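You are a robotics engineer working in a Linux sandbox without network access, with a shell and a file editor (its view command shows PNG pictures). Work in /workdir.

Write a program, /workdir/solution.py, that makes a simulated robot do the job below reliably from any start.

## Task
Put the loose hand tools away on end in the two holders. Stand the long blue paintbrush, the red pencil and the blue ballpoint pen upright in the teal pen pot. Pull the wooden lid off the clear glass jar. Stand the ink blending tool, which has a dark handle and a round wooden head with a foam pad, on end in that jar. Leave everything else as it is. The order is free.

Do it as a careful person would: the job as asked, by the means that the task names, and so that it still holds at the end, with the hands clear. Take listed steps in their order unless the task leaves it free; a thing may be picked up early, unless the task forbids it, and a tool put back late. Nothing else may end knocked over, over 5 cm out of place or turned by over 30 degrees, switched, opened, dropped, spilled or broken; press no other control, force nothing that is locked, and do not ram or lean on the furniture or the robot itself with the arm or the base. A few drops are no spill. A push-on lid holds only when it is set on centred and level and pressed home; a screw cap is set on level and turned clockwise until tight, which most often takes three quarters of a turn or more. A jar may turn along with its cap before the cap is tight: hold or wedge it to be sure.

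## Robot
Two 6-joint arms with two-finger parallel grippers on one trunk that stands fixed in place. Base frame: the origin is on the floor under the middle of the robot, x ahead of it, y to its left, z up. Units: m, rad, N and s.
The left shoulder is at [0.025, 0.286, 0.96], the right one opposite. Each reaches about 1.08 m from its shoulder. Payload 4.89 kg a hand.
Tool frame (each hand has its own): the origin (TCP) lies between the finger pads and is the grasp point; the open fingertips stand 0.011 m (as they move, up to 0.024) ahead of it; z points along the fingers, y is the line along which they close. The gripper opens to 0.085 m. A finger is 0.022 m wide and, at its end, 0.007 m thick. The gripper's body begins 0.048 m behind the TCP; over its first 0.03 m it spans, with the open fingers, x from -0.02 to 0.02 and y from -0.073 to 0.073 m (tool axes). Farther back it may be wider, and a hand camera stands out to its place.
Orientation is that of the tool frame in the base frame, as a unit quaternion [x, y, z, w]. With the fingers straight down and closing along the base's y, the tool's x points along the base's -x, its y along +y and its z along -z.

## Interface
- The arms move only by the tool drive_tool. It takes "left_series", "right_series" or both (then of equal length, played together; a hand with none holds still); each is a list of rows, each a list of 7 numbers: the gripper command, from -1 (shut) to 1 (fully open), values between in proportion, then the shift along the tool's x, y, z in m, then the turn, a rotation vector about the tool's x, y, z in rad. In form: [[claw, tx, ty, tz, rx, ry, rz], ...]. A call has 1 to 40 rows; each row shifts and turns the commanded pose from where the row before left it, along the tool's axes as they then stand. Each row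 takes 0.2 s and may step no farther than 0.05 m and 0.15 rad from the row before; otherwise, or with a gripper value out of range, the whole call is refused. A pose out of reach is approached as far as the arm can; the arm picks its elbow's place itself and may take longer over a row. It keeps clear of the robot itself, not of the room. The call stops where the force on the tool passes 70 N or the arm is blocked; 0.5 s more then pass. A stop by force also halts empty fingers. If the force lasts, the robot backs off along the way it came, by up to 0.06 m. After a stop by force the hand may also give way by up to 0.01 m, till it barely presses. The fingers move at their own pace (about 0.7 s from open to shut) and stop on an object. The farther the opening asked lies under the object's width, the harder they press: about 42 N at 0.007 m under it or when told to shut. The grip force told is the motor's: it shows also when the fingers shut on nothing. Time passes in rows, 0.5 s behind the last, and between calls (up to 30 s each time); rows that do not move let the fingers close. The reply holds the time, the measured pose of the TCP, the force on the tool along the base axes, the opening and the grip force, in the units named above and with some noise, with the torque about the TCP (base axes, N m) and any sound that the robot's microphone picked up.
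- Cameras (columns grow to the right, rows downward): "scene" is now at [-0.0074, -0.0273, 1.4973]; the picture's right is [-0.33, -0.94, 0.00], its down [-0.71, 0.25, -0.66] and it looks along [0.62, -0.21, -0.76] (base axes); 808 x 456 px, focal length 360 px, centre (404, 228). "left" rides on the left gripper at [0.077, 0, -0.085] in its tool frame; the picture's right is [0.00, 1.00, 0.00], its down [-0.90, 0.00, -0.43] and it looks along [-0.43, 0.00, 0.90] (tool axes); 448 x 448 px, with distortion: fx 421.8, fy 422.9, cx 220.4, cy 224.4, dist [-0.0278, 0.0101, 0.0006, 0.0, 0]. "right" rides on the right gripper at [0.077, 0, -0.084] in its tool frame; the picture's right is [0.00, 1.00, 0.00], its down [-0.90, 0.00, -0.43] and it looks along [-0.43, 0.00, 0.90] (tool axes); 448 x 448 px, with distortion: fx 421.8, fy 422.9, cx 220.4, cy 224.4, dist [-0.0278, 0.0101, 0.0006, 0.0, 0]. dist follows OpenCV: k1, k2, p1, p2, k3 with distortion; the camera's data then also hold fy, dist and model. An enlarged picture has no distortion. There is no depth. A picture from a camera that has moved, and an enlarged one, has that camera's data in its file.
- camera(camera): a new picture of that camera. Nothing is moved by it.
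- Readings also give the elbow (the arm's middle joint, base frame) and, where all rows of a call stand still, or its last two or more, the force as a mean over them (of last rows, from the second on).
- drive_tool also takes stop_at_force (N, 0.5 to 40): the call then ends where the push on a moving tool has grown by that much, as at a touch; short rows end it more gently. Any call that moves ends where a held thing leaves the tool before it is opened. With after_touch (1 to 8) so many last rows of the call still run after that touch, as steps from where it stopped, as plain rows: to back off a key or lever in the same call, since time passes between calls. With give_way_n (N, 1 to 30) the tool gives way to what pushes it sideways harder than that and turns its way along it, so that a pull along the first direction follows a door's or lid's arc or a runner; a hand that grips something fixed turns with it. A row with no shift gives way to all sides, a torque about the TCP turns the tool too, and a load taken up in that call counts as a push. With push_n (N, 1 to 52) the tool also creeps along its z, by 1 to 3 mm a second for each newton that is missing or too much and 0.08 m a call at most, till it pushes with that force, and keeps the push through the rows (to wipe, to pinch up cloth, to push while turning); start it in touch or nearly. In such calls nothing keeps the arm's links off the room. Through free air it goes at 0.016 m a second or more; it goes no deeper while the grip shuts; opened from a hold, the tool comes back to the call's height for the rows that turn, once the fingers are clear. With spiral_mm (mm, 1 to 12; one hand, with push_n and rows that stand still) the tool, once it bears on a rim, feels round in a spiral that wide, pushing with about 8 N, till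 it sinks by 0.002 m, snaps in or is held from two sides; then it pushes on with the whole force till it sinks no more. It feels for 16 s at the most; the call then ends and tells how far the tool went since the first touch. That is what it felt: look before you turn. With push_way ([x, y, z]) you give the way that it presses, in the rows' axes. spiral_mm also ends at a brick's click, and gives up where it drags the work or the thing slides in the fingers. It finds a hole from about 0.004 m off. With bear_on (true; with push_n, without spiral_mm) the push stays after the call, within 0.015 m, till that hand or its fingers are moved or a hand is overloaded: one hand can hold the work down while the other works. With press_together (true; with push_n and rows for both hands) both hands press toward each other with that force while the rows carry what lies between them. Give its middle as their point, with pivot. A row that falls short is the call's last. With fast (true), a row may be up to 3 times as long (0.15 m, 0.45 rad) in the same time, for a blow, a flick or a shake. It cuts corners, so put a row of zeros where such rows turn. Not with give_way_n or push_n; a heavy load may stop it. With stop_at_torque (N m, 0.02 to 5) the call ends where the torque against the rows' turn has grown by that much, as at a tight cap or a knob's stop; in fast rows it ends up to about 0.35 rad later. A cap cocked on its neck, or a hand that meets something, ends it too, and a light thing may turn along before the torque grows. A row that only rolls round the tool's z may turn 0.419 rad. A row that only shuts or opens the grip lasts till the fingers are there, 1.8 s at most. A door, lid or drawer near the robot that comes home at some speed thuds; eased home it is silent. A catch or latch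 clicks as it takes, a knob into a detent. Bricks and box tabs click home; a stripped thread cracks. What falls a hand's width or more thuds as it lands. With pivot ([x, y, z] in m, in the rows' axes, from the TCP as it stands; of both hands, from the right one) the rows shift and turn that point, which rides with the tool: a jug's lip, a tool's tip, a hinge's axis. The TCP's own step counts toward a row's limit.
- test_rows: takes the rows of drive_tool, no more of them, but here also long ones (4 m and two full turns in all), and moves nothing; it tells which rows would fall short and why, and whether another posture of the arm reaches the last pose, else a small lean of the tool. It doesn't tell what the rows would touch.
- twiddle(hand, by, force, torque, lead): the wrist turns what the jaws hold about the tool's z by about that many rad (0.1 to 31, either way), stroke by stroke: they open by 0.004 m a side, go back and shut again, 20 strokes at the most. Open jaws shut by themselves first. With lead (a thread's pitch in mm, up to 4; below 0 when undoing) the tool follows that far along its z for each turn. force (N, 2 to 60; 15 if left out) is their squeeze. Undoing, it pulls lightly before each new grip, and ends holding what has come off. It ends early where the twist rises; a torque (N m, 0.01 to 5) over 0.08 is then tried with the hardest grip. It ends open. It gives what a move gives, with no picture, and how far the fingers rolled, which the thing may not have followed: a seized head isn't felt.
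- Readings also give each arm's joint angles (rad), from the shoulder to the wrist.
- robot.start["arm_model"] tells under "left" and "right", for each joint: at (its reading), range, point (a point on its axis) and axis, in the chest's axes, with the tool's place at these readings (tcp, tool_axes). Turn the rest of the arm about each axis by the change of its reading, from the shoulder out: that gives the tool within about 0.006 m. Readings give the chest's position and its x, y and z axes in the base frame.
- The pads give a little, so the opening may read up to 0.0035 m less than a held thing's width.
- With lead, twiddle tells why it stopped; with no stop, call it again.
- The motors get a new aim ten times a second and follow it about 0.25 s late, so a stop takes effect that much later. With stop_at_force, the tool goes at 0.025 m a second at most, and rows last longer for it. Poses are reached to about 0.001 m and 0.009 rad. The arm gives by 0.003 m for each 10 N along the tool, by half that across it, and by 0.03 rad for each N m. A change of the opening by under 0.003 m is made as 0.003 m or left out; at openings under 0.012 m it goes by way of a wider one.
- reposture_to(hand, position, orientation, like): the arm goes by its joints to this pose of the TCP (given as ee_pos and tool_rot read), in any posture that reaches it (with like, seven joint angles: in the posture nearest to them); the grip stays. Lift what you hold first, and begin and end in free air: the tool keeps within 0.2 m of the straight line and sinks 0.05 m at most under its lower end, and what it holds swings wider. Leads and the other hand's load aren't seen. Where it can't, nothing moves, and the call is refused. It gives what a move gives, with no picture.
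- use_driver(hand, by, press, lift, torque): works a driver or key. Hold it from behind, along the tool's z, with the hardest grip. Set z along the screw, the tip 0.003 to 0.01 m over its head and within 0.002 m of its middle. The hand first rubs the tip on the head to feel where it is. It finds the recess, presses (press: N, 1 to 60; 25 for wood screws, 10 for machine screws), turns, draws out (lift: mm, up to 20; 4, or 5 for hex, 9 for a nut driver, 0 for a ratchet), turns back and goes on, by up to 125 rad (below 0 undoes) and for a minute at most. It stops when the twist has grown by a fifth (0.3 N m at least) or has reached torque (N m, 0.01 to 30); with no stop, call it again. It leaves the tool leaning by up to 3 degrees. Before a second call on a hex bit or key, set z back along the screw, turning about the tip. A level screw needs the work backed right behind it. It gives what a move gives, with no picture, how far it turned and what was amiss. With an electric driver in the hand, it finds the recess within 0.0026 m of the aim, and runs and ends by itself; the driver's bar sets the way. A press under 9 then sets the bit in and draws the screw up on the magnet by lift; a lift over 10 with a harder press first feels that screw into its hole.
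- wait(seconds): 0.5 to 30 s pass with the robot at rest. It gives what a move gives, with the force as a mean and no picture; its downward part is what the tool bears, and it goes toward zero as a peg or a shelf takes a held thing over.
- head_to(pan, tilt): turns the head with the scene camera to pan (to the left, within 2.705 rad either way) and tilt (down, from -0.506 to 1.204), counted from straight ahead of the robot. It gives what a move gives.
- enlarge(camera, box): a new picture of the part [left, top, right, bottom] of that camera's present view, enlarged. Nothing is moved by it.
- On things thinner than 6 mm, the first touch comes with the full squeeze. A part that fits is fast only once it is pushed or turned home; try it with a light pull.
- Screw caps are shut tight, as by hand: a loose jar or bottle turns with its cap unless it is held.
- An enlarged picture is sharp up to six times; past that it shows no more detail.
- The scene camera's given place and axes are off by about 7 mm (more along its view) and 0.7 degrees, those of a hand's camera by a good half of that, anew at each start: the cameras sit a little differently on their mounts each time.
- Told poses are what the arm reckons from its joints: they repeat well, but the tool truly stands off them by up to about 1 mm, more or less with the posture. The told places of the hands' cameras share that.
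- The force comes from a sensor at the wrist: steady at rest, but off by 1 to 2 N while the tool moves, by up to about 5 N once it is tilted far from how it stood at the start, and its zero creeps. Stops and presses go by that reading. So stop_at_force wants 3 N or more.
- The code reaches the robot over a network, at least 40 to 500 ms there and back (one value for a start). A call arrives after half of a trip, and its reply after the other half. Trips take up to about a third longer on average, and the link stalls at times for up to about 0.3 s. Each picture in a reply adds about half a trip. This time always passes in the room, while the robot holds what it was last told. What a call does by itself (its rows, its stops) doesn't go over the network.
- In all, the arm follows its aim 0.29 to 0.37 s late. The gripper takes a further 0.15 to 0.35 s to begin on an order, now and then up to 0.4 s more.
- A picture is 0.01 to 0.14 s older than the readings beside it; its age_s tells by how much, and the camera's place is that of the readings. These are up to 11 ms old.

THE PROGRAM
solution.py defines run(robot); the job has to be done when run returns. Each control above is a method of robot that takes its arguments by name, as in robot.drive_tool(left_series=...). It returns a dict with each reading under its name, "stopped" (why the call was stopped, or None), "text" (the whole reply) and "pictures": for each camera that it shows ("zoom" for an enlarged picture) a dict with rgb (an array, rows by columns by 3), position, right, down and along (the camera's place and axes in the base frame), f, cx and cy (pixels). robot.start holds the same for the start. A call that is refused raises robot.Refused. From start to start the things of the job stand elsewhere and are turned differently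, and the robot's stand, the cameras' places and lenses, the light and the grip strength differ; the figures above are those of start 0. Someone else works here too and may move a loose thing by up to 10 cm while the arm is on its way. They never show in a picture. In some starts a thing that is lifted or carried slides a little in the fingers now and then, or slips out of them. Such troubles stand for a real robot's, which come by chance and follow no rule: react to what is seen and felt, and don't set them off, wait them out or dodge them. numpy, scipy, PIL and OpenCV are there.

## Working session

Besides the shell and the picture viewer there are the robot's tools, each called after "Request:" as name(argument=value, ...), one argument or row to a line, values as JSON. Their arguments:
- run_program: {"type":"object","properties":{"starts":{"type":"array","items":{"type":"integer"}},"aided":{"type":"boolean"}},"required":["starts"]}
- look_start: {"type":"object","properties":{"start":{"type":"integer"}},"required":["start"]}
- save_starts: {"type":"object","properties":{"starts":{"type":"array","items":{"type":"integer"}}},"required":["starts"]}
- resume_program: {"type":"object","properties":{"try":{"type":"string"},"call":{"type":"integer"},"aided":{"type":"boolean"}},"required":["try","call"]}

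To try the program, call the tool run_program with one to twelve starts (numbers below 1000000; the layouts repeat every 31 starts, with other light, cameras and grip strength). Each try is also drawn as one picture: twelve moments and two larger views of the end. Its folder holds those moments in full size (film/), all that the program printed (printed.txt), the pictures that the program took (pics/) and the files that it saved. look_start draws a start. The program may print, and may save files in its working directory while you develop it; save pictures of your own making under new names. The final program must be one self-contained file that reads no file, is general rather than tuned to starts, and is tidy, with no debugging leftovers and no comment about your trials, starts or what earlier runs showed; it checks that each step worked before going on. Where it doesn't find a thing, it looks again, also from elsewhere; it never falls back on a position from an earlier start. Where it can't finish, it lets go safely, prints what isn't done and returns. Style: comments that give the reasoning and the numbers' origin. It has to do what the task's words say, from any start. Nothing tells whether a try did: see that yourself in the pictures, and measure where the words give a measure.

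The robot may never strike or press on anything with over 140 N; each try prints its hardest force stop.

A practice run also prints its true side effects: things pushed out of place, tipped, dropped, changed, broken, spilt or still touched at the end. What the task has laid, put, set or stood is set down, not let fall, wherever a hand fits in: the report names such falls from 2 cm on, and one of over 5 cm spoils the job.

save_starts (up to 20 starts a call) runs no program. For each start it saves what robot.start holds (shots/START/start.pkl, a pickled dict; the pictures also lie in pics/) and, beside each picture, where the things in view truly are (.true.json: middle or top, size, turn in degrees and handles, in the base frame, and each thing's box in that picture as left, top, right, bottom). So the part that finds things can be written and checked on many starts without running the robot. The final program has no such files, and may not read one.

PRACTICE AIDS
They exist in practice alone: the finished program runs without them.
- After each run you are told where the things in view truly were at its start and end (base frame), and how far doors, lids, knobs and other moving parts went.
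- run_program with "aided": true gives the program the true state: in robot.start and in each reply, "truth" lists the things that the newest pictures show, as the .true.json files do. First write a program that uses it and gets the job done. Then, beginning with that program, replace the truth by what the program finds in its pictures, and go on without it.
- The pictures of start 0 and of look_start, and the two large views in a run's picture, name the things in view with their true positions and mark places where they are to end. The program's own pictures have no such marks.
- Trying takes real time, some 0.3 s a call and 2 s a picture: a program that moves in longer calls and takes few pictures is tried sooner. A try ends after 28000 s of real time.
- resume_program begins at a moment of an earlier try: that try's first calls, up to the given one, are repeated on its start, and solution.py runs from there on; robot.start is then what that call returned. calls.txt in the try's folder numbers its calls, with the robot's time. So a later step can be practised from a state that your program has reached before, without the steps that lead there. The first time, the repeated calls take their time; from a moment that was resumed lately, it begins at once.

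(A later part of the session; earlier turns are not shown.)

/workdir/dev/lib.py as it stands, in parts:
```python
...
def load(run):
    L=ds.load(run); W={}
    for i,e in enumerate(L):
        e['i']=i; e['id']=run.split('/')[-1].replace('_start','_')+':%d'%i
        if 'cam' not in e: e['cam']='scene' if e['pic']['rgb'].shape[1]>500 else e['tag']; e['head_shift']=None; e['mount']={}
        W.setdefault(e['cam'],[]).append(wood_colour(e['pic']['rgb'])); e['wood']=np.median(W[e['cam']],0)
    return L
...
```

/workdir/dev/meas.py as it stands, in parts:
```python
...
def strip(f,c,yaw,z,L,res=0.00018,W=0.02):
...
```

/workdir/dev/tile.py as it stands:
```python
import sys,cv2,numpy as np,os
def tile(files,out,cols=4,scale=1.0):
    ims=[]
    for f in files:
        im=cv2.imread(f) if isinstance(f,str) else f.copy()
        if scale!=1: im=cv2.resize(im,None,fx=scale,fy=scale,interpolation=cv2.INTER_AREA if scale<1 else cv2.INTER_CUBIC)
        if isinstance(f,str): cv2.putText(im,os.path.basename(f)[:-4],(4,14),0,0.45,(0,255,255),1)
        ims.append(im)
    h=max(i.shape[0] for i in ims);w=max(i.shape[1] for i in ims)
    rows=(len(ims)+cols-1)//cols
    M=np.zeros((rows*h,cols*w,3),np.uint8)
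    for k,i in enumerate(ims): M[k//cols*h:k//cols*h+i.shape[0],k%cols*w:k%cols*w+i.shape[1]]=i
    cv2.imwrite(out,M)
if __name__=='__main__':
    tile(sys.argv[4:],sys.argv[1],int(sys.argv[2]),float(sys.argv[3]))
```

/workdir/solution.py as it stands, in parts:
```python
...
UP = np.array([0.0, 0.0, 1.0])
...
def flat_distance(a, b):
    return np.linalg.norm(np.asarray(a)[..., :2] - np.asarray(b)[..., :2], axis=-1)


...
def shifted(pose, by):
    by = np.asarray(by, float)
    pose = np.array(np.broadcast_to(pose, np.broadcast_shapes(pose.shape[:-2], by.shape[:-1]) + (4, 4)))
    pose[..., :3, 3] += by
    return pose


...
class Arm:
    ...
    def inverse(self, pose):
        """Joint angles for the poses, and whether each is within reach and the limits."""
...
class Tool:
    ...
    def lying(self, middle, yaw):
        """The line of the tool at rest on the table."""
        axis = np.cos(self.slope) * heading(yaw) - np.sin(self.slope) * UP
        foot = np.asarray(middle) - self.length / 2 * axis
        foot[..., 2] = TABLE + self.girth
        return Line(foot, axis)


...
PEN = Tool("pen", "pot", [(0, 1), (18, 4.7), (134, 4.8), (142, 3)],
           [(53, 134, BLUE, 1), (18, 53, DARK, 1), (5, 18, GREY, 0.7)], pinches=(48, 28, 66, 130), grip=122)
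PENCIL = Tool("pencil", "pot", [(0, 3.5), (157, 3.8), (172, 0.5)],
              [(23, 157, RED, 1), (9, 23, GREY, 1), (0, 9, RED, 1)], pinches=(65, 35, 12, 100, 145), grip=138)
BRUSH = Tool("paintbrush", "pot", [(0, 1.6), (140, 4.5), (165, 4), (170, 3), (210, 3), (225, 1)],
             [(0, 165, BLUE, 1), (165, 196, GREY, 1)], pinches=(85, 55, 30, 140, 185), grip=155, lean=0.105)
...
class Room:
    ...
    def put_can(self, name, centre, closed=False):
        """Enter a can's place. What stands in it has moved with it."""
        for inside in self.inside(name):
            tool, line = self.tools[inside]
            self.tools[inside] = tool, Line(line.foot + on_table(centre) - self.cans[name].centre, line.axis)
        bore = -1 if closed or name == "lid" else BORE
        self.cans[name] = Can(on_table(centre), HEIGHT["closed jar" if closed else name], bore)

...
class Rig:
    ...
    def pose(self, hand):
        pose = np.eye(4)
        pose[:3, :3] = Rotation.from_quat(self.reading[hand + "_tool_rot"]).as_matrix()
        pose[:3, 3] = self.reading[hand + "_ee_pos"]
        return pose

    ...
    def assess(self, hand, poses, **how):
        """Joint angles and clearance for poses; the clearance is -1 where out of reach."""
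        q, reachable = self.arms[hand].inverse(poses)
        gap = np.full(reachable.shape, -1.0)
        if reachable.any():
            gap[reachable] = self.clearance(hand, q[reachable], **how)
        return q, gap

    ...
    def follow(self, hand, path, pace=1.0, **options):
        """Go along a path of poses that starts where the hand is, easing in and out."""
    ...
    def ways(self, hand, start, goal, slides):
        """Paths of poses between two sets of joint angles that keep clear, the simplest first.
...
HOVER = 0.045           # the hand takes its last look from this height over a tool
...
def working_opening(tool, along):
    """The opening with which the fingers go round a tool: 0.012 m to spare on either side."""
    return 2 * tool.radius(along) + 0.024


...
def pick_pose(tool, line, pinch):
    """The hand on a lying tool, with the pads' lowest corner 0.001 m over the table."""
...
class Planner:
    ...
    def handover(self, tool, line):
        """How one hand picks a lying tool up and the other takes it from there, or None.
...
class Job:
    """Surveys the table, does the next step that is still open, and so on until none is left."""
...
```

View /workdir/view/a.png

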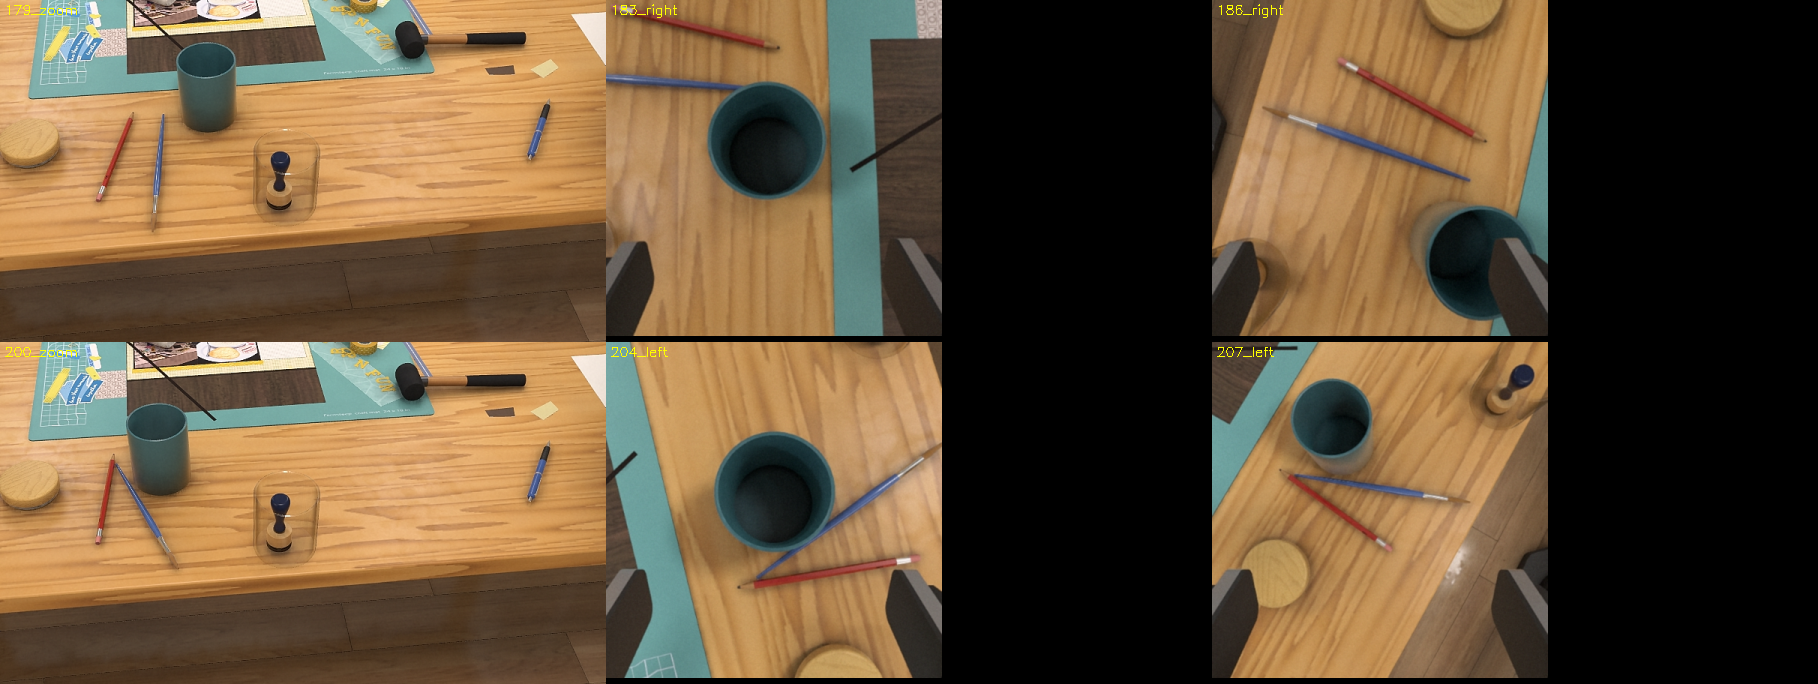

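```bash
cd /workdir; cat src/20_arm.py; cat dev/lib.py; cat > dev/x21.py <<'E'
import pickle
def run(robot):
    s=robot.start
    for k,v in s.items():
        if k not in('pictures','arm_model','truth'): print(k,v)
E
cp solution.py /tmp/final_v6.py; cp dev/x21.py solution.py
```

```text
# ---------------------------------------------------------------------------------------------
# The arms: kinematics and a body of spheres, to plan moves that keep off the room.
# ---------------------------------------------------------------------------------------------

FULL_OPENING = 0.085
PAD_HALF_WIDTH = 0.011
CAMERA_PLACE = np.array([0.077, 0, -0.085])
SQUINT = 0.365          # from the fingers' direction to the middle of the view that they leave free


def tip_ahead(opening):
    """How far the fingertips stand ahead of the TCP. They swing on links of 0.057 m, which
    gives the told 0.011 m when open and 0.024 m when shut."""
    return 0.024 - 0.057 + np.sqrt(0.057 ** 2 - (opening / 2 - 0.006) ** 2)


def gripper_spheres(opening):
    """Rows of x, y, z and radius in the tool frame. The fingers' 16 rows come first."""
    tip, half = tip_ahead(opening), opening / 2
    rows = []
    for side in (-1, 1):
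        for x in (-0.0075, 0.0075):
            rows += [[x, side * (half + 0.0035), tip - back, 0.0035] for back in (0.0035, 0.015)]
        rows += [[x, side * (half + 0.007), tip - 0.03, 0.008] for x in (-0.005, 0.005)]
        rows += [[x, side * (half + 0.016), tip - 0.05, 0.014] for x in (-0.006, 0.006)]
    for side in (-1, 1):
        rows += [[0, side * (0.5 * half + 0.032), -0.062, 0.021], [0, side * 0.04, -0.088, 0.022]]
    rows += [[0, 0, -0.078, 0.028], [0, 0, -0.105, 0.04], [0, 0, -0.135, 0.042]]
    rows += [[0.082, 0, -0.096, 0.028], [0.05, 0, -0.115, 0.018]]    # the camera and its bracket
    return np.array(rows)


FINGER_SPHERES = 16
WRIST_SPHERES = 12      # the last of an arm's spheres


class Arm:
    """One arm, in the posture family that it starts in: elbow up and wrist unflipped."""

    # Joints are kept this far inside their ranges. The elbow (third) and the wrist's bend
    # (fifth) also keep off their singular, stretched-out positions.
    JOINT_MARGIN = 0.12
    LEAST_ELBOW = 0.3
    LEAST_WRIST = 0.3
    MOST_WRIST = 2.48       # from 2.5 rad on, the controller finds the hand too near the forearm
    MOST_ROLL = 2.93        # the controller turns the last joint by up to 2.967 rad

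    def __init__(self, model, chest):
        used = [0, 1, 3, 4, 5, 6]                   # the third of the seven joints is fixed
        points = np.array(model["point"])[used]
        self.side = np.sign(points[0, 1])
        self.base = points[0] + chest
        lengths = np.linalg.norm(np.diff(points, axis=0), axis=1)
        across = -self.side * np.array(model["axis"][1])
        self.shoulder_in, self.elbow_in, _, self.wrist_in = (points[1:5] - points[0]) @ across
        self.upper = np.sqrt(lengths[1] ** 2 - (self.shoulder_in - self.elbow_in) ** 2)
        self.fore = lengths[2]
        self.link = abs((points[5] - points[4]) @ np.array(model["axis"][5]))
        self.tool = abs((np.array(model["tcp"]) - points[4]) @ np.array(model["axis"][6]))
        self.limits = np.array(model["range"])[used] + [self.JOINT_MARGIN, -self.JOINT_MARGIN]
        self.limits[2, 0] = self.LEAST_ELBOW
        self.limits[4] = self.LEAST_WRIST, self.MOST_WRIST
        self.limits[5] = -self.MOST_ROLL, self.MOST_ROLL

    def _skeleton(self, q):
        out = heading(-self.side * q[..., 0])
        left = np.cross(UP, out)
        inward = -self.side * left

        def slanted(angle):
            return np.sin(angle)[..., None] * out + np.cos(angle)[..., None] * UP

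        upper = self.upper * slanted(q[..., 1])
        shoulder = self.base + self.shoulder_in * inward
        elbow = self.base + self.elbow_in * inward + upper
        wrist1 = elbow + self.fore * slanted(q[..., 1] + q[..., 2])
        wrist2 = wrist1 + (self.wrist_in - self.elbow_in) * inward
        link = slanted(q[..., 1] + q[..., 2] - q[..., 3] + np.pi / 2)
        centre = wrist2 + self.link * link
        z = np.sin(q[..., 4, None]) * np.cross(left, link) + np.cos(q[..., 4, None]) * inward
        x = -np.cos(q[..., 5, None]) * link + self.side * np.sin(q[..., 5, None]) * np.cross(z, link)
        # Each link as a capsule: its two ends, its radius and how many spheres stand for it.
        capsules = [(shoulder, shoulder + upper, 0.062, 6),
                    (shoulder + upper, elbow, 0.065, 3),
                    (elbow, wrist1, 0.046, 9),
                    (wrist1 - 0.015 * inward, wrist2, 0.046, 4),
                    (wrist2 - 0.015 * link, centre, 0.046, 4),
                    (centre - 0.015 * z, centre + 0.08 * z, 0.043, 4)]
        return make_pose(centre + self.tool * z, np.cross(z, x), z), capsules

    def forward(self, q):
        return self._skeleton(q)[0]

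    def inverse(self, pose):
        """Joint angles for the poses, and whether each is within reach and the limits."""
        x, z = pose[..., :3, 0], pose[..., :3, 2]
        centre = pose[..., :3, 3] - self.tool * z - self.base
        sideways = self.wrist_in / np.maximum(np.linalg.norm(centre[..., :2], axis=-1), 1e-6)
        azimuth = azimuth_of(centre) + self.side * np.arcsin(np.minimum(sideways, 1))
        out = heading(azimuth)
        left = np.cross(UP, out)
        link = unit(np.cross(z, left))
        wrist = centre - self.link * link
        r, h = dot(wrist, out), wrist[..., 2]
        cosine = (r * r + h * h - self.upper ** 2 - self.fore ** 2) / (2 * self.upper * self.fore)
        elbow = np.arccos(np.clip(cosine, -1, 1))
        bend = np.arctan2(self.fore * np.sin(elbow), self.upper + self.fore * np.cos(elbow))
        lift = np.arctan2(r, h) - bend
        pitch = lift + elbow - np.arctan2(dot(link, out), link[..., 2]) + np.pi / 2
        lowest = self.limits[3].mean() - np.pi
        q = np.stack([-self.side * azimuth, lift, elbow, (pitch - lowest) % (2 * np.pi) + lowest,
                      np.arccos(np.clip(-self.side * dot(z, left), -1, 1)),
                      np.arctan2(self.side * dot(x, np.cross(z, link)), -dot(x, link))], -1)
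        return q, (sideways < 1) & np.all((q >= self.limits[:, 0]) & (q <= self.limits[:, 1]), -1)

    def strain(self, q):
        """A cost that is 0 for easy postures and grows to 1 for each joint at its limit."""
        room = np.minimum(q - self.limits[:, 0], self.limits[:, 1] - q)
        return np.sum(np.clip(1 - room / 0.45, 0, 1) ** 2, -1)

    def spheres(self, q, on_tool):
        """Centres and radii of the spheres that ride on the tool, and then of the links."""
        pose, capsules = self._skeleton(q)
        centres = [to_base(pose[..., None, :, :], on_tool[:, :3])]
        radii = [on_tool[:, 3]]
        for a, b, radius, count in capsules:
            centres.append(a[..., None, :] + np.linspace(0, 1, count)[:, None] * (b - a)[..., None, :])
            radii.append(np.full(count, radius))
        return np.concatenate(centres, -2), np.concatenate(radii)


import glob,sys,time
sys.path.insert(0,'/workdir/dev')
exec(''.join(open(f).read() for f in sorted(glob.glob('/workdir/src/*.py'))))
import ds
from ds import *
np.set_printoptions(precision=3,suppress=True,linewidth=170)
TN={'art brush':BRUSH,'pencil':PENCIL,'pen':PEN,'ink blending tool':INK}
def load(run):
    L=ds.load(run); W={}
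    for i,e in enumerate(L):
        e['i']=i; e['id']=run.split('/')[-1].replace('_start','_')+':%d'%i
        if 'cam' not in e: e['cam']='scene' if e['pic']['rgb'].shape[1]>500 else e['tag']; e['head_shift']=None; e['mount']={}
        W.setdefault(e['cam'],[]).append(wood_colour(e['pic']['rgb'])); e['wood']=np.median(W[e['cam']],0)
    return L
def true_line(t):
    tool=TN[t['name']]; yaw=np.radians(t['yaw'])+{'pen':np.pi,'ink blending tool':np.pi/2}.get(t['name'],0)
    return tool.lying(np.array(t['centre']),yaw)
def pic(e):
    if e["cam"]=="scene": return Picture(e["pic"],e['wood']) if e["head_shift"] is None else Picture(e["pic"],e['wood'],e["head_shift"])
    if e['cam'] not in e['mount']: return Picture(e["pic"],e['wood'])
    m=e["mount"][e["cam"]]; m=m if m.ndim==2 else np.array([m,0*m])
    return Picture(e["pic"],e['wood'],*(m@e["poses"][e["cam"]][:3,:3].T))
def tc(e,n): return np.array(e['truth'][{'paintbrush':'art brush','pot':'teal pen pot','jar':'glass storage jar'}.get(n,n)]['centre'])
def get(*ids):
    C={}; out=[]
    for s in ids:
        r,i=s.split(':'); r=r.replace('_','_start')
        if r not in C: C[r]=load('/workdir/runs/'+r)
        out.append(C[r][int(i)])
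    return out
def vis(p): return np.clip(p.rgb,0,255).astype(np.uint8)[:,:,::-1].copy()
def lay(p,k): return cv2.cvtColor((p.layers[k]*255).astype(np.uint8),cv2.COLOR_GRAY2BGR)
def txt(im,t): cv2.putText(im,t,(4,16),0,0.6,(0,255,255),1); return im
```

Request:
resume_program(
  try="030_start410",
  call=160,
)

```text
start 410: the program ran to its end; ended at 342 s after 0 calls; force stops 1, the hardest at 84 N; side effects: pen pot was pushed out of place; pen pot is still touched; picture: runs/031_start410/film.png
truly, at the start (base frame, m): art brush middle [0.756, 0.038, 0.765], turned 175.0 degrees; teal pen pot middle [0.862, -0.036, 0.809], turned -102.0 degrees; pencil middle [0.789, 0.094, 0.764], turned -15.0 degrees; pen middle [0.78, -0.496, 0.765], turned -31.0 degrees; glass storage jar middle [0.678, -0.122, 0.807], turned -45.0 degrees; ink blending tool middle [0.794, 0.36, 0.775], turned -90.0 degrees; lid middle [0.678, -0.122, 0.857], turned -45.0 degrees
truly, at the end (base frame, m): art brush middle [0.753, 0.056, 0.765], turned -158.0 degrees; teal pen pot middle [0.826, 0.028, 0.809], turned -99.0 degrees; pencil middle [0.79, 0.108, 0.764], turned -6.0 degrees; glass storage jar middle [0.678, -0.121, 0.807], turned -46.0 degrees; ink blending tool middle [0.679, -0.114, 0.805], turned -108.0 degrees; lid middle [0.813, 0.209, 0.773], turned -46.0 degrees; bottom page margin middle [0.991, -0.072, 0.762], turned to 0.0 degrees (shut -150.0, open 150.0); lower page margin middle [1.036, -0.071, 0.762], turned to -0.0 degrees (shut -150.0, open 150.0); beige camera print card middle [1.051, 0.106, 0.762], turned -90.0 degrees; dark brown paper strip middle [1.074, 0.025, 0.763], its own corners [[1.205, 0.104, 0.762],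 [0.941, -0.049, 0.762], [0.944, -0.054, 0.762], [1.207, 0.099, 0.762]], 100% lying open; blue banner die-cut middle [1.044, 0.154, 0.762], turned -90.0 degrees; yellow tab die-cut middle [1.083, 0.135, 0.763], turned -90.0 degrees; yellow ticket die-cut middle [1.057, 0.19, 0.763], turned -90.0 degrees; blue and white label middle [1.132, 0.137, 0.762], turned -90.0 degrees; scrapbook page middle [1.142, -0.07, 0.762], turned -90.0 degrees; teal craft mat middle [1.152, -0.081, 0.761], turned -90.0 degrees
truly, parts that move: bottom page margin turns from -150 (shut) to 150 (open) degrees: 0 at the start, 0 to 0 on the way, 0 at the end; lower page margin turns from -150 (shut) to 150 (open) degrees: -0 at the start, -0 to -0 on the way, -0 at the end; embossing folder lid turns from 0 (shut) to 78 (open) degrees: -0 at the start, -0 to -0 on the way, -0 at the end; press bed slides from 0 (shut) to 165 (open) mm: 0 at the start, 0 to 0 on the way, 0 at the end; press crank turns from 0 (shut) to 360 (open) degrees: 0 at the start, 0 to 0 on the way, 0 at the end
stopped stopped in row 18 (right hand): the force on the tool passed its limit at 84 N (the readings are from after the stop); the commanded pose is now the measured one
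text clock: 341.5
left_ee_pos: [0.5305, 0.4903, 1.0983]
left_tool_rot: [-0.197, 0.98, -0.003, -0.001]
left_wrist_force: [-0.5, -0.2, -0.5]
left_ft_torque: [0.02, -0.07, 0.01]
left_grip_width: 0.0853
left_grasp_force: 0.0
left_joint angles: [-0.436, -0.075, 0.0, 1.758, 1.677, 1.566, -0.04]
left_elbow: [0.0339, 0.3999, 1.384]
right_ee_pos: [0.7944, 0.0201, 0.8809]
right_tool_rot: [0.049, 0.999, -0.01, 0.022]
right_wrist_force: [-1.0, 0.6, 6.1]
right_ft_torque: [0.02, -0.14, 0.01]
right_grip_width: 0.0293
right_grasp_force: 0.5
right_joint angles: [0.393, 0.988, 0.0, 0.773, 1.792, 1.607, 0.49]
right_elbow: [0.3851, -0.277, 1.1938]
right joints allow a turn about the tool's z of: [2.443, -3.491]
chest position: [-0.0001, 0.0003, 0.96]
chest axes: [[1.0, 0.0001, 0.0002], [-0.0001, 1.0, 0.0001], [-0.0002, -0.0001, 1.0]]
head pan, tilt: [-0.098, 0.799]
stops so far: 1, the hardest at 84 N
stopped in row 18 (right hand): the force on the tool passed its limit at 84 N (the readings are from after the stop); the commanded pose is now the measured one
clock 341.5
left_ee_pos [0.5305, 0.4903, 1.0983]
left_tool_rot [-0.197, 0.98, -0.003, -0.001]
left_wrist_force [-0.5, -0.2, -0.5]
left_ft_torque [0.02, -0.07, 0.01]
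left_grip_width 0.0853
left_grasp_force 0.0
left_joint angles [-0.436, -0.075, 0.0, 1.758, 1.677, 1.566, -0.04]
left_elbow [0.0339, 0.3999, 1.384]
right_ee_pos [0.7944, 0.0201, 0.8809]
right_tool_rot [0.049, 0.999, -0.01, 0.022]
right_wrist_force [-1.0, 0.6, 6.1]
right_ft_torque [0.02, -0.14, 0.01]
right_grip_width 0.0293
right_grasp_force 0.5
right_joint angles [0.393, 0.988, 0.0, 0.773, 1.792, 1.607, 0.49]
right_elbow [0.3851, -0.277, 1.1938]
right joints allow a turn about the tool's z of [2.443, -3.491]
chest position [-0.0001, 0.0003, 0.96]
chest axes [[1.0, 0.0001, 0.0002], [-0.0001, 1.0, 0.0001], [-0.0002, -0.0001, 1.0]]
head pan, tilt [-0.098, 0.799]
stops so far 1, the hardest at 84 N
stopped in row 18 (right hand) the force on the tool passed its limit at 84 N (the readings are from after the stop); the commanded pose is now the measured one
```

```bash
cd /workdir; cp /tmp/final_v6.py solution.py; cd runs/030_start414; ls pics/*.png | xargs -n1 basename | tr '\n' ' '; echo; sed -n '60,215p' calls.txt | awk '{printf "%s:%s:%s ", $1,$2,substr($4,1,3)}'
```

```text
000_left.png 000_right.png 000_scene.png 007_scene.png 008_zoom.png 009_zoom.png 010_zoom.png 014_left.png 018_left.png 021_left.png 025_left.png 028_left.png 032_left.png 038_right.png 042_right.png 045_right.png 049_right.png 053_right.png 056_right.png 063_right.png 066_zoom.png 067_zoom.png 068_zoom.png 070_zoom.png 074_right.png 080_right.png 115_zoom.png 116_zoom.png 117_zoom.png 121_left.png 127_right.png 152_zoom.png 153_zoom.png 154_zoom.png 158_left.png 163_right.png 179_zoom.png 180_zoom.png 181_zoom.png 185_right.png 190_right.png 198_zoom.png 199_zoom.png 200_zoom.png 203_right.png 209_left.png 214_left.png 240_left.png 243_left.png 246_left.png 249_left.png 253_left.png 256_left.png 259_left.png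 262_left.png 265_left.png 270_left.png 273_left.png 285_zoom.png 286_zoom.png 287_zoom.png 291_right.png 296_left.png 301_right.png 313_left.png 316_left.png 319_left.png 323_left.png 326_left.png 329_left.png 332_left.png 335_left.png 338_left.png 341_left.png 346_left.png 350_left.png 362_zoom.png 363_zoom.png 364_zoom.png 367_right.png 370_right.png 376_right.png 387_left.png 401_right.png 406_left.png 410_zoom.png 411_zoom.png 412_zoom.png 415_right.png 418_right.png 423_right.png 448_right.png 462_right.png 467_left.png 471_zoom.png 472_zoom.png 473_zoom.png 476_right.png 479_right.png 484_left.png 509_left.png 524_right.png 529_left.png 532_zoom.png 533_zoom.png 534_zoom.png 537_right.png 540_right.png 546_right.png 556_zoom.png 557_zoom.png 558_zoom.png 561_right.png 566_left.png 571_right.png 582_zoom.png 583_zoom.png 584_zoom.png 587_right.png 590_right.png 595_right.png 605_zoom.png 606_zoom.png 607_zoom.png 610_right.png 616_right.png 623_zoom.png 624_zoom.png 625_zoom.png 628_right.png 633_right.png 640_zoom.png 641_zoom.png 642_zoom.png 645_right.png 650_right.png 662_zoom.png 663_zoom.png 664_zoom.png 667_right.png 670_right.png 675_left.png 700_left.png 715_right.png 720_left.png 723_zoom.png 724_zoom.png 725_zoom.png 728_right.png 731_right.png 736_left.png 741_right.png 744_zoom.png 745_zoom.png 746_zoom.png 
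60:97.1:dri 61:97.3:cam 62:98.0:tes 63:100.4:dri 64:101.1:tes 65:105.1:dri 66:105.3:cam 67:107.8:dri 68:113.2:dri 69:115.5:dri 70:117.7:dri 71:125.8:dri 72:127.4:dri 73:132.0:dri 74:132.2:tes 75:135.8:dri 76:137.8:dri 77:146.7:dri 78:148.1:dri 79:150.4:dri 80:153.6:dri 81:155.3:dri 82:157.9:dri 83:158.1:tes 84:161.8:dri 85:162.0:tes 86:165.7:dri 87:168.7:dri 88:173.0:dri 89:174.6:dri 90:176.6:dri 91:176.9:tes 92:182.1:dri 93:182.3:enl 94:182.7:enl 95:183.1:enl 96:190.5:tes 97:194.0:dri 98:194.2:cam 99:194.9:tes 100:198.3:dri 101:198.6:tes 102:202.8:dri 103:203.0:cam 104:205.5:dri 105:209.5:dri 106:211.2:dri 107:212.8:dri 108:216.8:dri 109:218.5:dri 110:220.1:dri 111:224.0:dri 112:225.6:dri 113:227.3:dri 114:231.2:dri 115:232.9:dri 116:234.5:dri 117:238.6:dri 118:240.3:dri 119:243.3:dri 120:246.9:dri 121:247.1:tes 122:248.8:dri 123:249.0:tes 124:253.2:dri 125:253.4:enl 126:253.8:enl 127:254.2:enl 128:261.1:tes 129:264.5:dri 130:264.7:cam 131:265.3:tes 132:268.7:dri 133:269.0:tes 134:273.1:dri 135:273.2:cam 136:275.5:dri 137:282.5:dri 138:284.1:dri 139:286.4:dri 140:289.6:dri 141:293.2:dri 142:294.7:dri 143:296.3:dri 144:300.0:dri 145:300.2:tes 146:302.0:dri 147:302.2:tes 148:305.4:dri 149:305.6:enl 150:306.0:enl 151:306.5:enl 152:312.4:tes 153:315.8:dri 154:315.9:cam 155:316.4:tes 156:319.6:dri 157:319.9:tes 158:323.5:dri 159:323.8:cam 160:327.6:dri 161:330.7:dri 162:330.9:tes 163:332.7:dri 164:332.9:tes 165:336.6:dri 166:336.8:enl 167:337.2:enl 168:337.6:enl 169:342.9:tes 170:346.4:dri 171:346.6:cam 172:347.4:tes 173:350.9:dri 174:351.1:tes 175:354.1:dri 176:354.3:cam 177:355.4:tes 178:358.4:dri 179:361.5:tes 180:364.7:dri 181:364.9:cam 182:366.7:dri 183:369.3:dri 184:372.2:dri 185:373.9:dri 186:375.7:dri 187:377.7:dri 188:378.0:tes 189:382.8:dri 190:383.0:tes 191:387.8:dri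 192:389.5:dri 193:393.1:dri 194:395.3:dri 195:397.2:dri 196:398.8:dri 197:400.8:dri 198:401.1:tes 199:404.9:dri 200:405.1:tes 201:410.0:dri 202:410.2:tes 203:413.9:dri 204:414.1:cam 205:414.7:tes 206:419.5:dri 207:419.7:cam 208:420.2:tes 209:422.0:dri 210:422.2:cam 211:422.8:tes 212:425.2:dri 213:425.4:cam 214:426.4:tes 215:432.4:dri 
```

```bash
cd /workdir/runs/030_start414/pics; python /workdir/dev/tile.py /workdir/view/a.png 4 0.8 080_right.png 121_left.png 127_right.png 158_left.png 163_right.png 185_right.png 190_right.png 203_right.png 240_left.png 291_right.png 367_right.png 616_right.png; for f in 080_right 121_left 127_right 158_left 163_right 185_right 190_right 203_right; do echo -n "$f "; cat $f.json | cut -c1-150; echo; done
```

```text
080_right {"position": [0.7187, -0.4787, 1.0398], "right": [-0.9845, 0.1755, 0.0008], "down": [0.1591, 0.8904, 0.4265], "along": [0.0742, 0.4201, -0.9044], "f":

121_left {"position": [0.6399, 0.0704, 1.0748], "right": [-0.259, 0.9659, 0.002], "down": [0.9398, 0.2515, 0.2315], "along": [0.2231, 0.0618, -0.9729], "f": 42

127_right {"position": [0.6055, 0.0529, 1.016], "right": [-0.3416, 0.9398, 0.0007], "down": [0.8474, 0.3078, 0.4326], "along": [0.4064, 0.1484, -0.9016], "f": 4

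158_left {"position": [0.6966, 0.081, 1.0753], "right": [-0.7052, 0.709, 0.0007], "down": [0.7071, 0.7033, -0.0735], "along": [-0.0526, -0.0514, -0.9973], "f":

163_right {"position": [0.5931, 0.0808, 1.0125], "right": [0.3418, 0.9397, -0.0077], "down": [0.8501, -0.3057, 0.4289], "along": [0.4007, -0.1531, -0.9033], "f"

185_right {"position": [0.6799, -0.1126, 1.074], "right": [0.9669, 0.255, -0.0025], "down": [0.2542, -0.9648, -0.0673], "along": [-0.0196, 0.0645, -0.9977], "f"

190_right {"position": [0.6292, -0.1401, 1.015], "right": [-0.8658, 0.5004, 0.0035], "down": [0.4541, 0.7827, 0.4256], "along": [0.2102, 0.37, -0.9049], "f": 42

203_right {"position": [0.629, -0.0632, 1.0752], "right": [0.2625, 0.965, -0.0008], "down": [0.9409, -0.2557, 0.2218], "along": [0.2139, -0.059, -0.9751], "f": 
```

View /workdir/view/a.png

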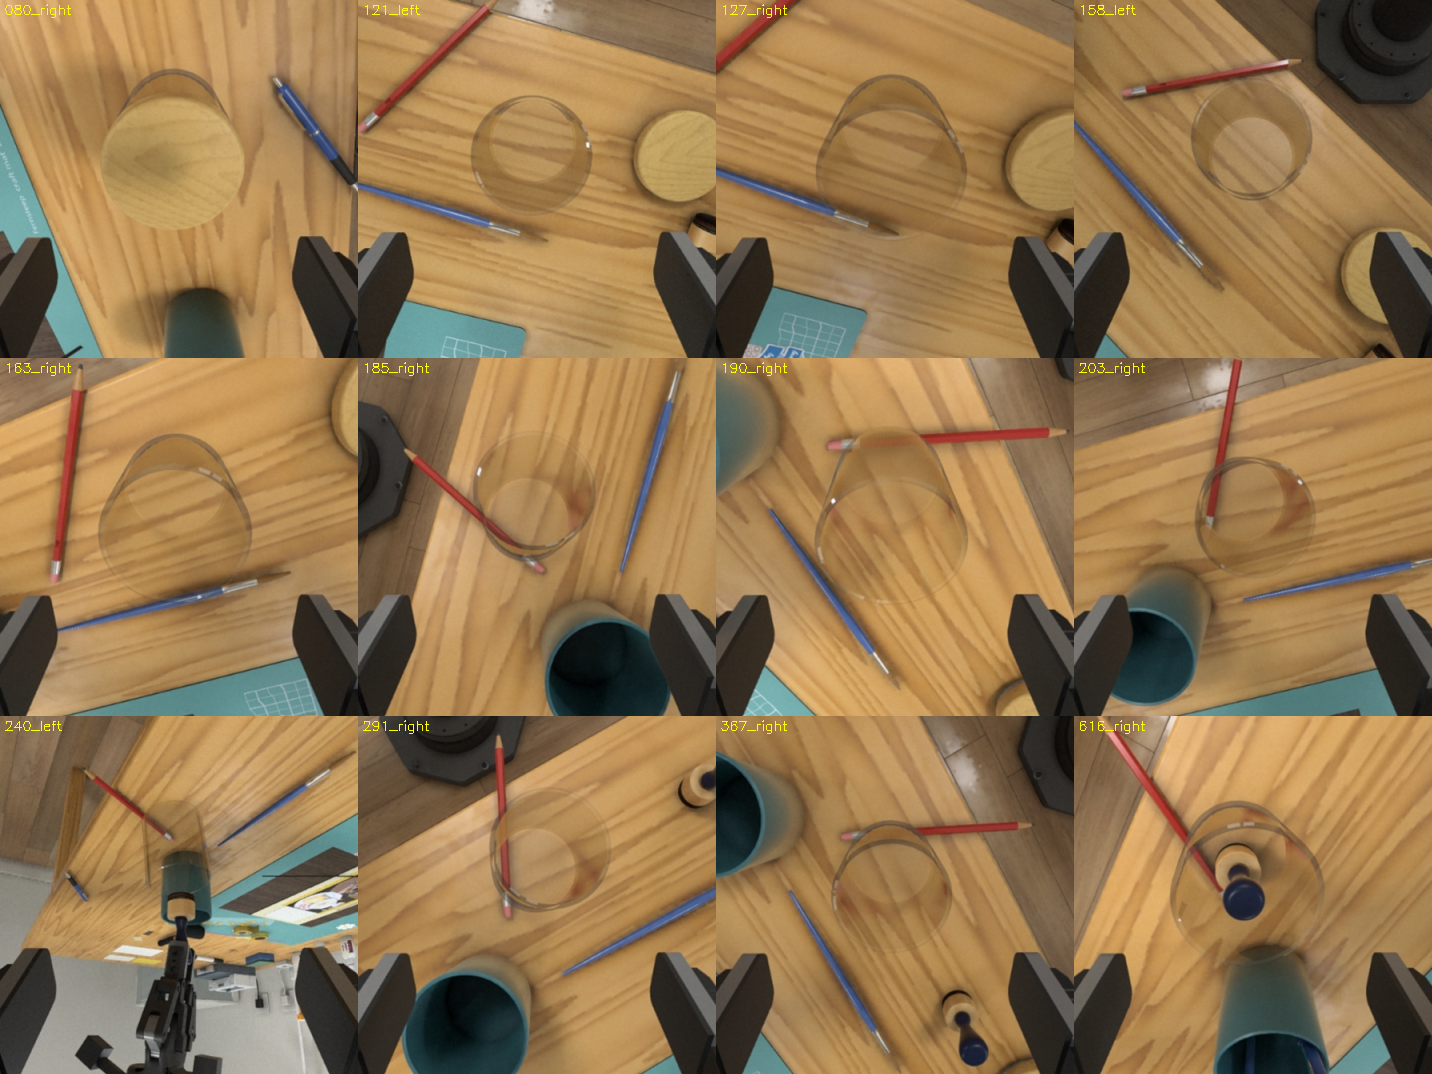

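```bash
cd /workdir; export OMP_NUM_THREADS=1 OPENBLAS_NUM_THREADS=1; cat > dev/x22.py <<'E'


def run(robot):
    import pickle
    np.set_printoptions(precision=3, suppress=True, linewidth=200)
    st = dict(robot.start); st['arm_model'] = pickle.load(open('/workdir/shots/7/start.pkl', 'rb'))['arm_model'] if 'arm_model' not in st else st['arm_model']
    class R:
        start = st; Refused = robot.Refused
        def __getattr__(s, k): return getattr(robot, k)
    job = Job(R()); room, rig = job.room, job.rig
    room.edge = .629; room.back = .905
    room.put_can('pot', np.array([.862, -.036, 0])); room.put_can('jar', np.array([.678, -.121, 0])); room.put_can('lid', np.array([.813, .209, 0]))
    room.tools['paintbrush'] = BRUSH, BRUSH.lying([.756, .038, .765], np.radians(175))
    room.tools['pencil'] = PENCIL, PENCIL.lying([.789, .094, .765], np.radians(-15))
    room.tools['pen'] = PEN, PEN.lying([.78, -.496, .765], np.radians(-31) + np.pi)
    line = room.tools['paintbrush'][1]
    plan = job.planner.handover(BRUSH, line); print(plan.pinch)
    pinch = plan.pinch; hand = pinch.hand
    rig.asked[hand] = working_opening(BRUSH, pinch.along)
    goal = shifted(pick_pose(BRUSH, line, pinch), HOVER * UP); arm = rig.arms[hand]
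    path = next(rig.ways(hand, arm.inverse(rig.pose(hand))[0], arm.inverse(goal)[0], ()))
    for k in range(0, len(path), 5): print('  ', path[k, :3, 3], 'gap %.3f' % rig.assess(hand, path[k:k + 1])[1][0])
    marks = np.unique((len(path) - 1) * np.array([0, .5, .6, .7, .78, .85, .9, .95, 1])).astype(int)
    last = None
    for a, b in zip(marks, marks[1:]):
        s = rig.follow(hand, path[a:b + 1])
        r = robot.camera(camera='scene'); tr = r.get('truth') or []
        if isinstance(tr, dict): tr = tr.get('things', [])
        T = {t['name']: np.array(t['centre']) for t in tr}
        r = robot.camera(camera=hand); tr = r.get('truth') or []
        if isinstance(tr, dict): tr = tr.get('things', [])
        T.update({t['name']: np.array(t['centre']) for t in tr})
        pot = T.get('teal pen pot'); print(rig.pose(hand)[:3, 3], s, 'pot', pot, 'brush', T.get('art brush'))
        if s or (pot is not None and flat_distance(pot, room.cans['pot'].centre) > .01): break
E
cat src/*.py dev/x22.py > solution.py
```

```text
(no output)
```

Request:
resume_program(
  try="030_start410",
  call=158,
  aided=true,
)

```text
start 410: the program ran to its end; ended at 350 s after 15 calls; force stops 0; side effects: none; picture: runs/032_start410/film.png
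truly, at the start (base frame, m): art brush middle [0.756, 0.038, 0.765], turned 175.0 degrees; teal pen pot middle [0.862, -0.036, 0.809], turned -102.0 degrees; pencil middle [0.789, 0.094, 0.764], turned -15.0 degrees; pen middle [0.78, -0.496, 0.765], turned -31.0 degrees; glass storage jar middle [0.678, -0.122, 0.807], turned -45.0 degrees; ink blending tool middle [0.794, 0.36, 0.775], turned -90.0 degrees; lid middle [0.678, -0.122, 0.857], turned -45.0 degrees
truly, at the end (base frame, m): art brush middle [0.756, 0.038, 0.765], turned 175.0 degrees; teal pen pot middle [0.77, -0.032, 0.809], turned -103.0 degrees; pencil middle [0.789, 0.094, 0.764], turned -15.0 degrees; glass storage jar middle [0.678, -0.121, 0.807], turned -46.0 degrees; ink blending tool middle [0.679, -0.114, 0.805], turned -108.0 degrees; bottom page margin middle [0.991, -0.072, 0.762], turned to 0.0 degrees (shut -150.0, open 150.0); lower page margin middle [1.036, -0.071, 0.762], turned to -0.0 degrees (shut -150.0, open 150.0); lid middle [0.813, 0.209, 0.773], turned -46.0 degrees; dark brown paper strip middle [1.074, 0.025, 0.763], its own corners [[1.205, 0.104, 0.762], [0.941, -0.049, 0.762], [0.944, -0.054, 0.762], [1.207, 0.099, 0.762]], 100% lying open; beige camera print card middle [1.051, 0.106, 0.762], turned -90.0 degrees; blue banner die-cut middle [1.044, 0.154, 0.762], turned -90.0 degrees; wax paper sheet middle [1.057, -0.285, 0.762], its own corners [[0.95, -0.306, 0.762], [0.975, -0.356, 0.762], [1.164, -0.262, 0.762], [1.146, -0.224, 0.762]], 100% lying open; scrapbook page middle [1.142, -0.07, 0.762], turned -90.0 degrees; yellow tab die-cut middle [1.083, 0.135, 0.763], turned -90.0 degrees; teal craft mat middle [1.152, -0.081, 0.761], turned -90.0 degrees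; yellow ticket die-cut middle [1.057, 0.19, 0.763], turned -90.0 degrees
truly, parts that move: bottom page margin turns from -150 (shut) to 150 (open) degrees: 0 at the start, 0 to 0 on the way, 0 at the end; lower page margin turns from -150 (shut) to 150 (open) degrees: -0 at the start, -0 to -0 on the way, -0 at the end; embossing folder lid turns from 0 (shut) to 78 (open) degrees: -0 at the start, -0 to -0 on the way, -0 at the end; press bed slides from 0 (shut) to 165 (open) mm: 0 at the start, 0 to 0 on the way, 0 at the end; press crank turns from 0 (shut) to 360 (open) degrees: 0 at the start, 0 to 0 on the way, 0 at the end
Pinch(hand='right', along=np.float64(0.085), tilt=0.0, flip=-1)
   [ 0.532 -0.491  1.1  ] gap 0.319
   [ 0.585 -0.464  1.093] gap 0.323
   [ 0.637 -0.428  1.081] gap 0.309
   [ 0.684 -0.382  1.061] gap 0.262
   [ 0.726 -0.327  1.036] gap 0.213
   [ 0.76  -0.264  1.005] gap 0.165
   [ 0.784 -0.194  0.968] gap 0.124
   [ 0.796 -0.12   0.926] gap 0.062
   [ 0.796 -0.042  0.88 ] gap 0.026
   [0.783 0.036 0.83 ] gap 0.026
[ 0.742 -0.302  1.024] None pot [ 0.862 -0.036  0.809] brush [0.756 0.038 0.765]
[ 0.772 -0.237  0.99 ] None pot [ 0.862 -0.036  0.809] brush [0.756 0.038 0.765]
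[ 0.788 -0.18   0.96 ] None pot [ 0.862 -0.036  0.809] brush [0.756 0.038 0.765]
[ 0.797 -0.12   0.926] None pot [ 0.862 -0.036  0.809] brush [0.756 0.038 0.765]
[ 0.799 -0.074  0.899] None pot [ 0.77  -0.032  0.809] brush [0.756 0.038 0.765]
```

```bash
cd /workdir; cp /tmp/final_v6.py solution.py
python - <<'E'
import glob,re,numpy as np
n=0
for f in sorted(glob.glob('/workdir/runs/0[12]*/trace.txt')):
    run=f.split('/')[-2]
    if run[:3] in('010','011','013','014','018','023'): pass
    n+=1; last={}; stage=''; prev=''
    for l in open(f):
        m=re.match(r'\s*(\d+)\s+(\d+) ([A-Z_]{4,}.*)',l)
        if m: prev=stage; stage=m.group(3).strip()[:28]
        m=re.search(r'(\d+)\s+\d+\s+can (pot|closed jar) \[.*?\] \[\s*([-\d.]+)\s+([-\d.]+)\s*\]',l)
        if m:
            k=m.group(2); p=np.array([float(m.group(3)),float(m.group(4))])
            if k in last and np.linalg.norm(p-last[k])>.028: print(run,m.group(1),k,'%.0f mm'%(1000*np.linalg.norm(p-last[k])),'|',prev,'>',stage)
            last[k]=p
print(n)
E
```

```text
010_start0 9 pot 36 mm |  > 
010_start0 24 pot 30 mm |  > 
010_start0 27 pot 33 mm |  > 
010_start0 27 closed jar 33 mm |  > 
011_start0 35 pot 37 mm |  > 
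011_start0 37 pot 37 mm |  > 
011_start0 40 pot 38 mm |  > 
011_start0 40 closed jar 37 mm |  > 
015_start0 35 pot 36 mm |  > 
015_start0 37 pot 37 mm |  > 
015_start0 40 pot 37 mm |  > 
015_start0 40 closed jar 36 mm |  > 
015_start0 217 pot 47 mm | TAKE paintbrush > INSERT left
015_start0 220 pot 46 mm | TAKE paintbrush > INSERT left
015_start3 61 closed jar 219 mm | LET_GO left > LET_GO right
015_start5 41 pot 307 mm |  > 
015_start5 67 pot 307 mm | LET_GO left > LET_GO right
015_start5 76 closed jar 47 mm | LET_GO right > OPEN_JAR
015_start5 86 closed jar 389 mm | LET_GO right > OPEN_JAR
015_start5 88 closed jar 30 mm | LET_GO right > OPEN_JAR
015_start5 98 closed jar 388 mm | LET_GO left > LET_GO right
015_start5 135 closed jar 89 mm | LET_GO right > OPEN_JAR
015_start5 137 closed jar 70 mm | LET_GO right > OPEN_JAR
015_start5 139 closed jar 53 mm | LET_GO right > OPEN_JAR
015_start5 143 closed jar 153 mm | LET_GO right > OPEN_JAR
015_start5 159 closed jar 82 mm | LET_GO left > LET_GO right
015_start5 335 pot 52 mm | INSERT right > PUT_AWAY paintbrush
015_start5 367 pot 50 mm | LET_GO left > LET_GO right
015_start5 401 pot 56 mm | LET_GO right > PUT_AWAY paintbrush
015_start5 433 pot 58 mm | LET_GO left > LET_GO right
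015_start5 447 closed jar 55 mm | LET_GO right > OPEN_JAR
015_start5 449 closed jar 70 mm | LET_GO right > OPEN_JAR
015_start5 451 closed jar 55 mm | LET_GO right > OPEN_JAR
015_start5 453 closed jar 73 mm | LET_GO right > OPEN_JAR
015_start5 461 closed jar 251 mm | LET_GO right > OPEN_JAR
015_start5 473 closed jar 94 mm | LET_GO left > LET_GO right
015_start5 475 closed jar 92 mm | LET_GO right > OPEN_JAR
015_start5 477 closed jar 44 mm | LET_GO right > OPEN_JAR
015_start5 479 closed jar 41 mm | LET_GO right > OPEN_JAR
015_start5 481 closed jar 59 mm | LET_GO right > OPEN_JAR
015_start5 485 closed jar 162 mm | LET_GO right > OPEN_JAR
015_start5 487 closed jar 50 mm | LET_GO right > OPEN_JAR
015_start5 497 closed jar 254 mm | LET_GO right > OPEN_JAR
015_start5 509 closed jar 253 mm | LET_GO left > LET_GO right
019_start204 95 closed jar 206 mm | LET_GO left > LET_GO right
019_start206 95 closed jar 209 mm | LET_GO left > LET_GO right
019_start210 95 closed jar 224 mm | LET_GO left > LET_GO right
024_start229 52 pot 29 mm |  > 
024_start229 55 pot 30 mm |  > 
024_start229 58 pot 30 mm |  > 
024_start229 58 closed jar 31 mm |  > 
024_start229 396 pot 38 mm | LET_GO right > LET_GO left
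024_start232 52 pot 28 mm |  > 
025_start250 192 pot 57 mm | TAKE paintbrush > INSERT right
025_start250 202 pot 53 mm | TAKE paintbrush > INSERT right
025_start250 212 pot 43 mm | TAKE paintbrush > INSERT right
025_start267 52 pot 29 mm |  > 
025_start267 55 pot 28 mm |  > 
025_start267 58 pot 28 mm |  > 
025_start267 58 closed jar 29 mm |  > 
026_start308 184 pot 74 mm | TAKE paintbrush > INSERT left
028_start327 55 pot 28 mm |  > 
028_start327 58 pot 29 mm |  > 
028_start329 52 pot 46 mm |  > 
028_start329 58 pot 44 mm |  > 
028_start329 61 pot 43 mm |  > 
028_start329 61 closed jar 44 mm |  > 
029_start389 211 pot 33 mm | TAKE paintbrush > INSERT right
103
```

```bash
cd /workdir; awk '$1>=150 && $1<=200' runs/026_start308/trace.txt | cut -c1-150; grep -h -A0 "Could not" runs/02[4-9]*/printed.txt runs/030*/printed.txt | sed 's/stopped in row [0-9]*//; s/(.* hand)//; s/left arm\|right arm/arm/; s/left hand\|right hand/hand/' | cut -c1-130 | sort | uniq -c | sort -rn; ls -d runs/02[4-9]* runs/030* | wc -l
```

```text
150   304 pic 34 scene survey
150   304   strip 0.626 0.909
150   304   can pot [0.0, 0.89, 0.89] [ 0.8623 -0.0516]  reach 0.03
150   304   can jar [0.85, 0.9, 0.0] [ 0.7806 -0.2181]  reach 0.03
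150   304   can lid [0.0, 0.78, 0.74] [ 0.7051 -0.0627]  reach 0.03
150   304   tools pen 0.97  | paintb 0.92  | pencil 0.88  4.1s
150   304 PUT_AWAY paintbrush
153   315 pic 35 right inspect
153   315   can pot [0.88] [ 0.8614 -0.0506]  reach 0.2
156   319 pic 36 right inspect
156   319   tools paintb 0.98  | pencil 0.91  1.3s
158   326   handover paintbrush right @0.085 t-0.6 f1 [0.7597 0.2018 0.822 ] slant 0.85 roll 0.0 4.4s
158   326 PICK paintbrush 
161   336 pic 37 right pick
161   336   again paintbrush 0.88  moved [ 0.3 -0.2  0. ]
164   344   stop stopped in row 11 (right hand): the force on the tool change []
164   344   feel right True short [-0.6 -0.   5.1] last 10 F [-0.3 -0.1 -1. ]
166   347   grip right 0.000 -> 0.0068
169   351 TAKE paintbrush  
174   363   feel left False short [ 0.   0.7 -0.2] last 5 F [-0.4  0.2 -0.4]
175   364   grip left 0.000 -> 0.0084
176   366   grip right 0.031 -> 0.0308
179   374 INSERT left
184   386 pic 38 right watch
184   386   can pot [0.96] [0.8504 0.0226]  reach 0.12
184   386   held paintbrush 0.92 foot moved [ 1.3  0.  -1.1] swing 0.6  prior 
187   390 pic 39 right watch/inspect
187   390   can pot [0.88] [0.8501 0.0218]  reach 0.2
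194   402 pic 40 right watch
194   402   can pot [0.96] [0.8487 0.0204]  reach 0.12
194   402   held paintbrush 0.93 foot moved [0.3 0.  1.5] swing 0.8  prior 
199   421   stop stopped in row 27 (left hand): the force on the tool changed []
199   421   feel left True short [ 0.  -0.3 25.7] last 50 F [-0.6 -3.6  1.9]
     33 --
     10 Could not stand the pencil in the pot: the arm was stopped:  : the held thing left the tool; the commanded pose is now the measure
      8 Could not stand the paintbrush in the pot: the arm was stopped:  : the held thing left the tool; the commanded pose is now the mea
      6 Could not find the paintbrush: not seen in the pot: paintbrush
      5 Could not stand the pen in the pot: the arm was stopped:  : the held thing left the tool; the commanded pose is now the measured o
      5 Could not stand the paintbrush in the pot: not seen in the pot: paintbrush
      5 Could not put the jar back in its place: there is no way back for the jar
      4 Could not stand the pen in the pot: the pen is not where it was
      3 Could not stand the pencil in the pot: the hand met nothing on its way down
      3 Could not stand the paintbrush in the pot: the paintbrush is not where it was
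      3 Could not put the jar back in its place: the jar is not where it was
      3 Could not put the jar back in its place: the jar is not in the hand
      2 Could not stand the pencil in the pot: the pencil is not in the hand
      2 Could not stand the paintbrush in the pot: the paintbrush is not in the hand
      2 Could not stand the ink blending tool in the jar: the jar was not found
      2 Could not stand the ink blending tool in the jar: the ink blending tool cannot be brought into the jar
      2 Could not put the jar back in its place: the hand did not get round the jar
      1 Could not take a last look at the holders: not seen in the pot: paintbrush
      1 Could not straighten the pencil in the pot: the hand met something too soon on its way down
      1 Could not stand the pencil in the pot: not seen in the pot: paintbrush
      1 Could not stand the pen in the pot: the pen is not in the hand
      1 Could not stand the pen in the pot: the hand met something too soon on its way down
      1 Could not stand the pen in the pot: the fingers met something at the pen
      1 Could not stand the paintbrush in the pot: the pot was not found
      1 Could not stand the paintbrush in the pot: the arm was stopped:  : the force on the tool passed its limit at 84 N (the readings ar
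      1 Could not put the jar back in its place: carrying the jar was stopped
      1 Could not pull the lid off the jar: the hand met something too soon on its way down
      1 Could not pull the lid off the jar: the arm was stopped:  : the held thing left the tool; the commanded pose is now the measured o
72
```

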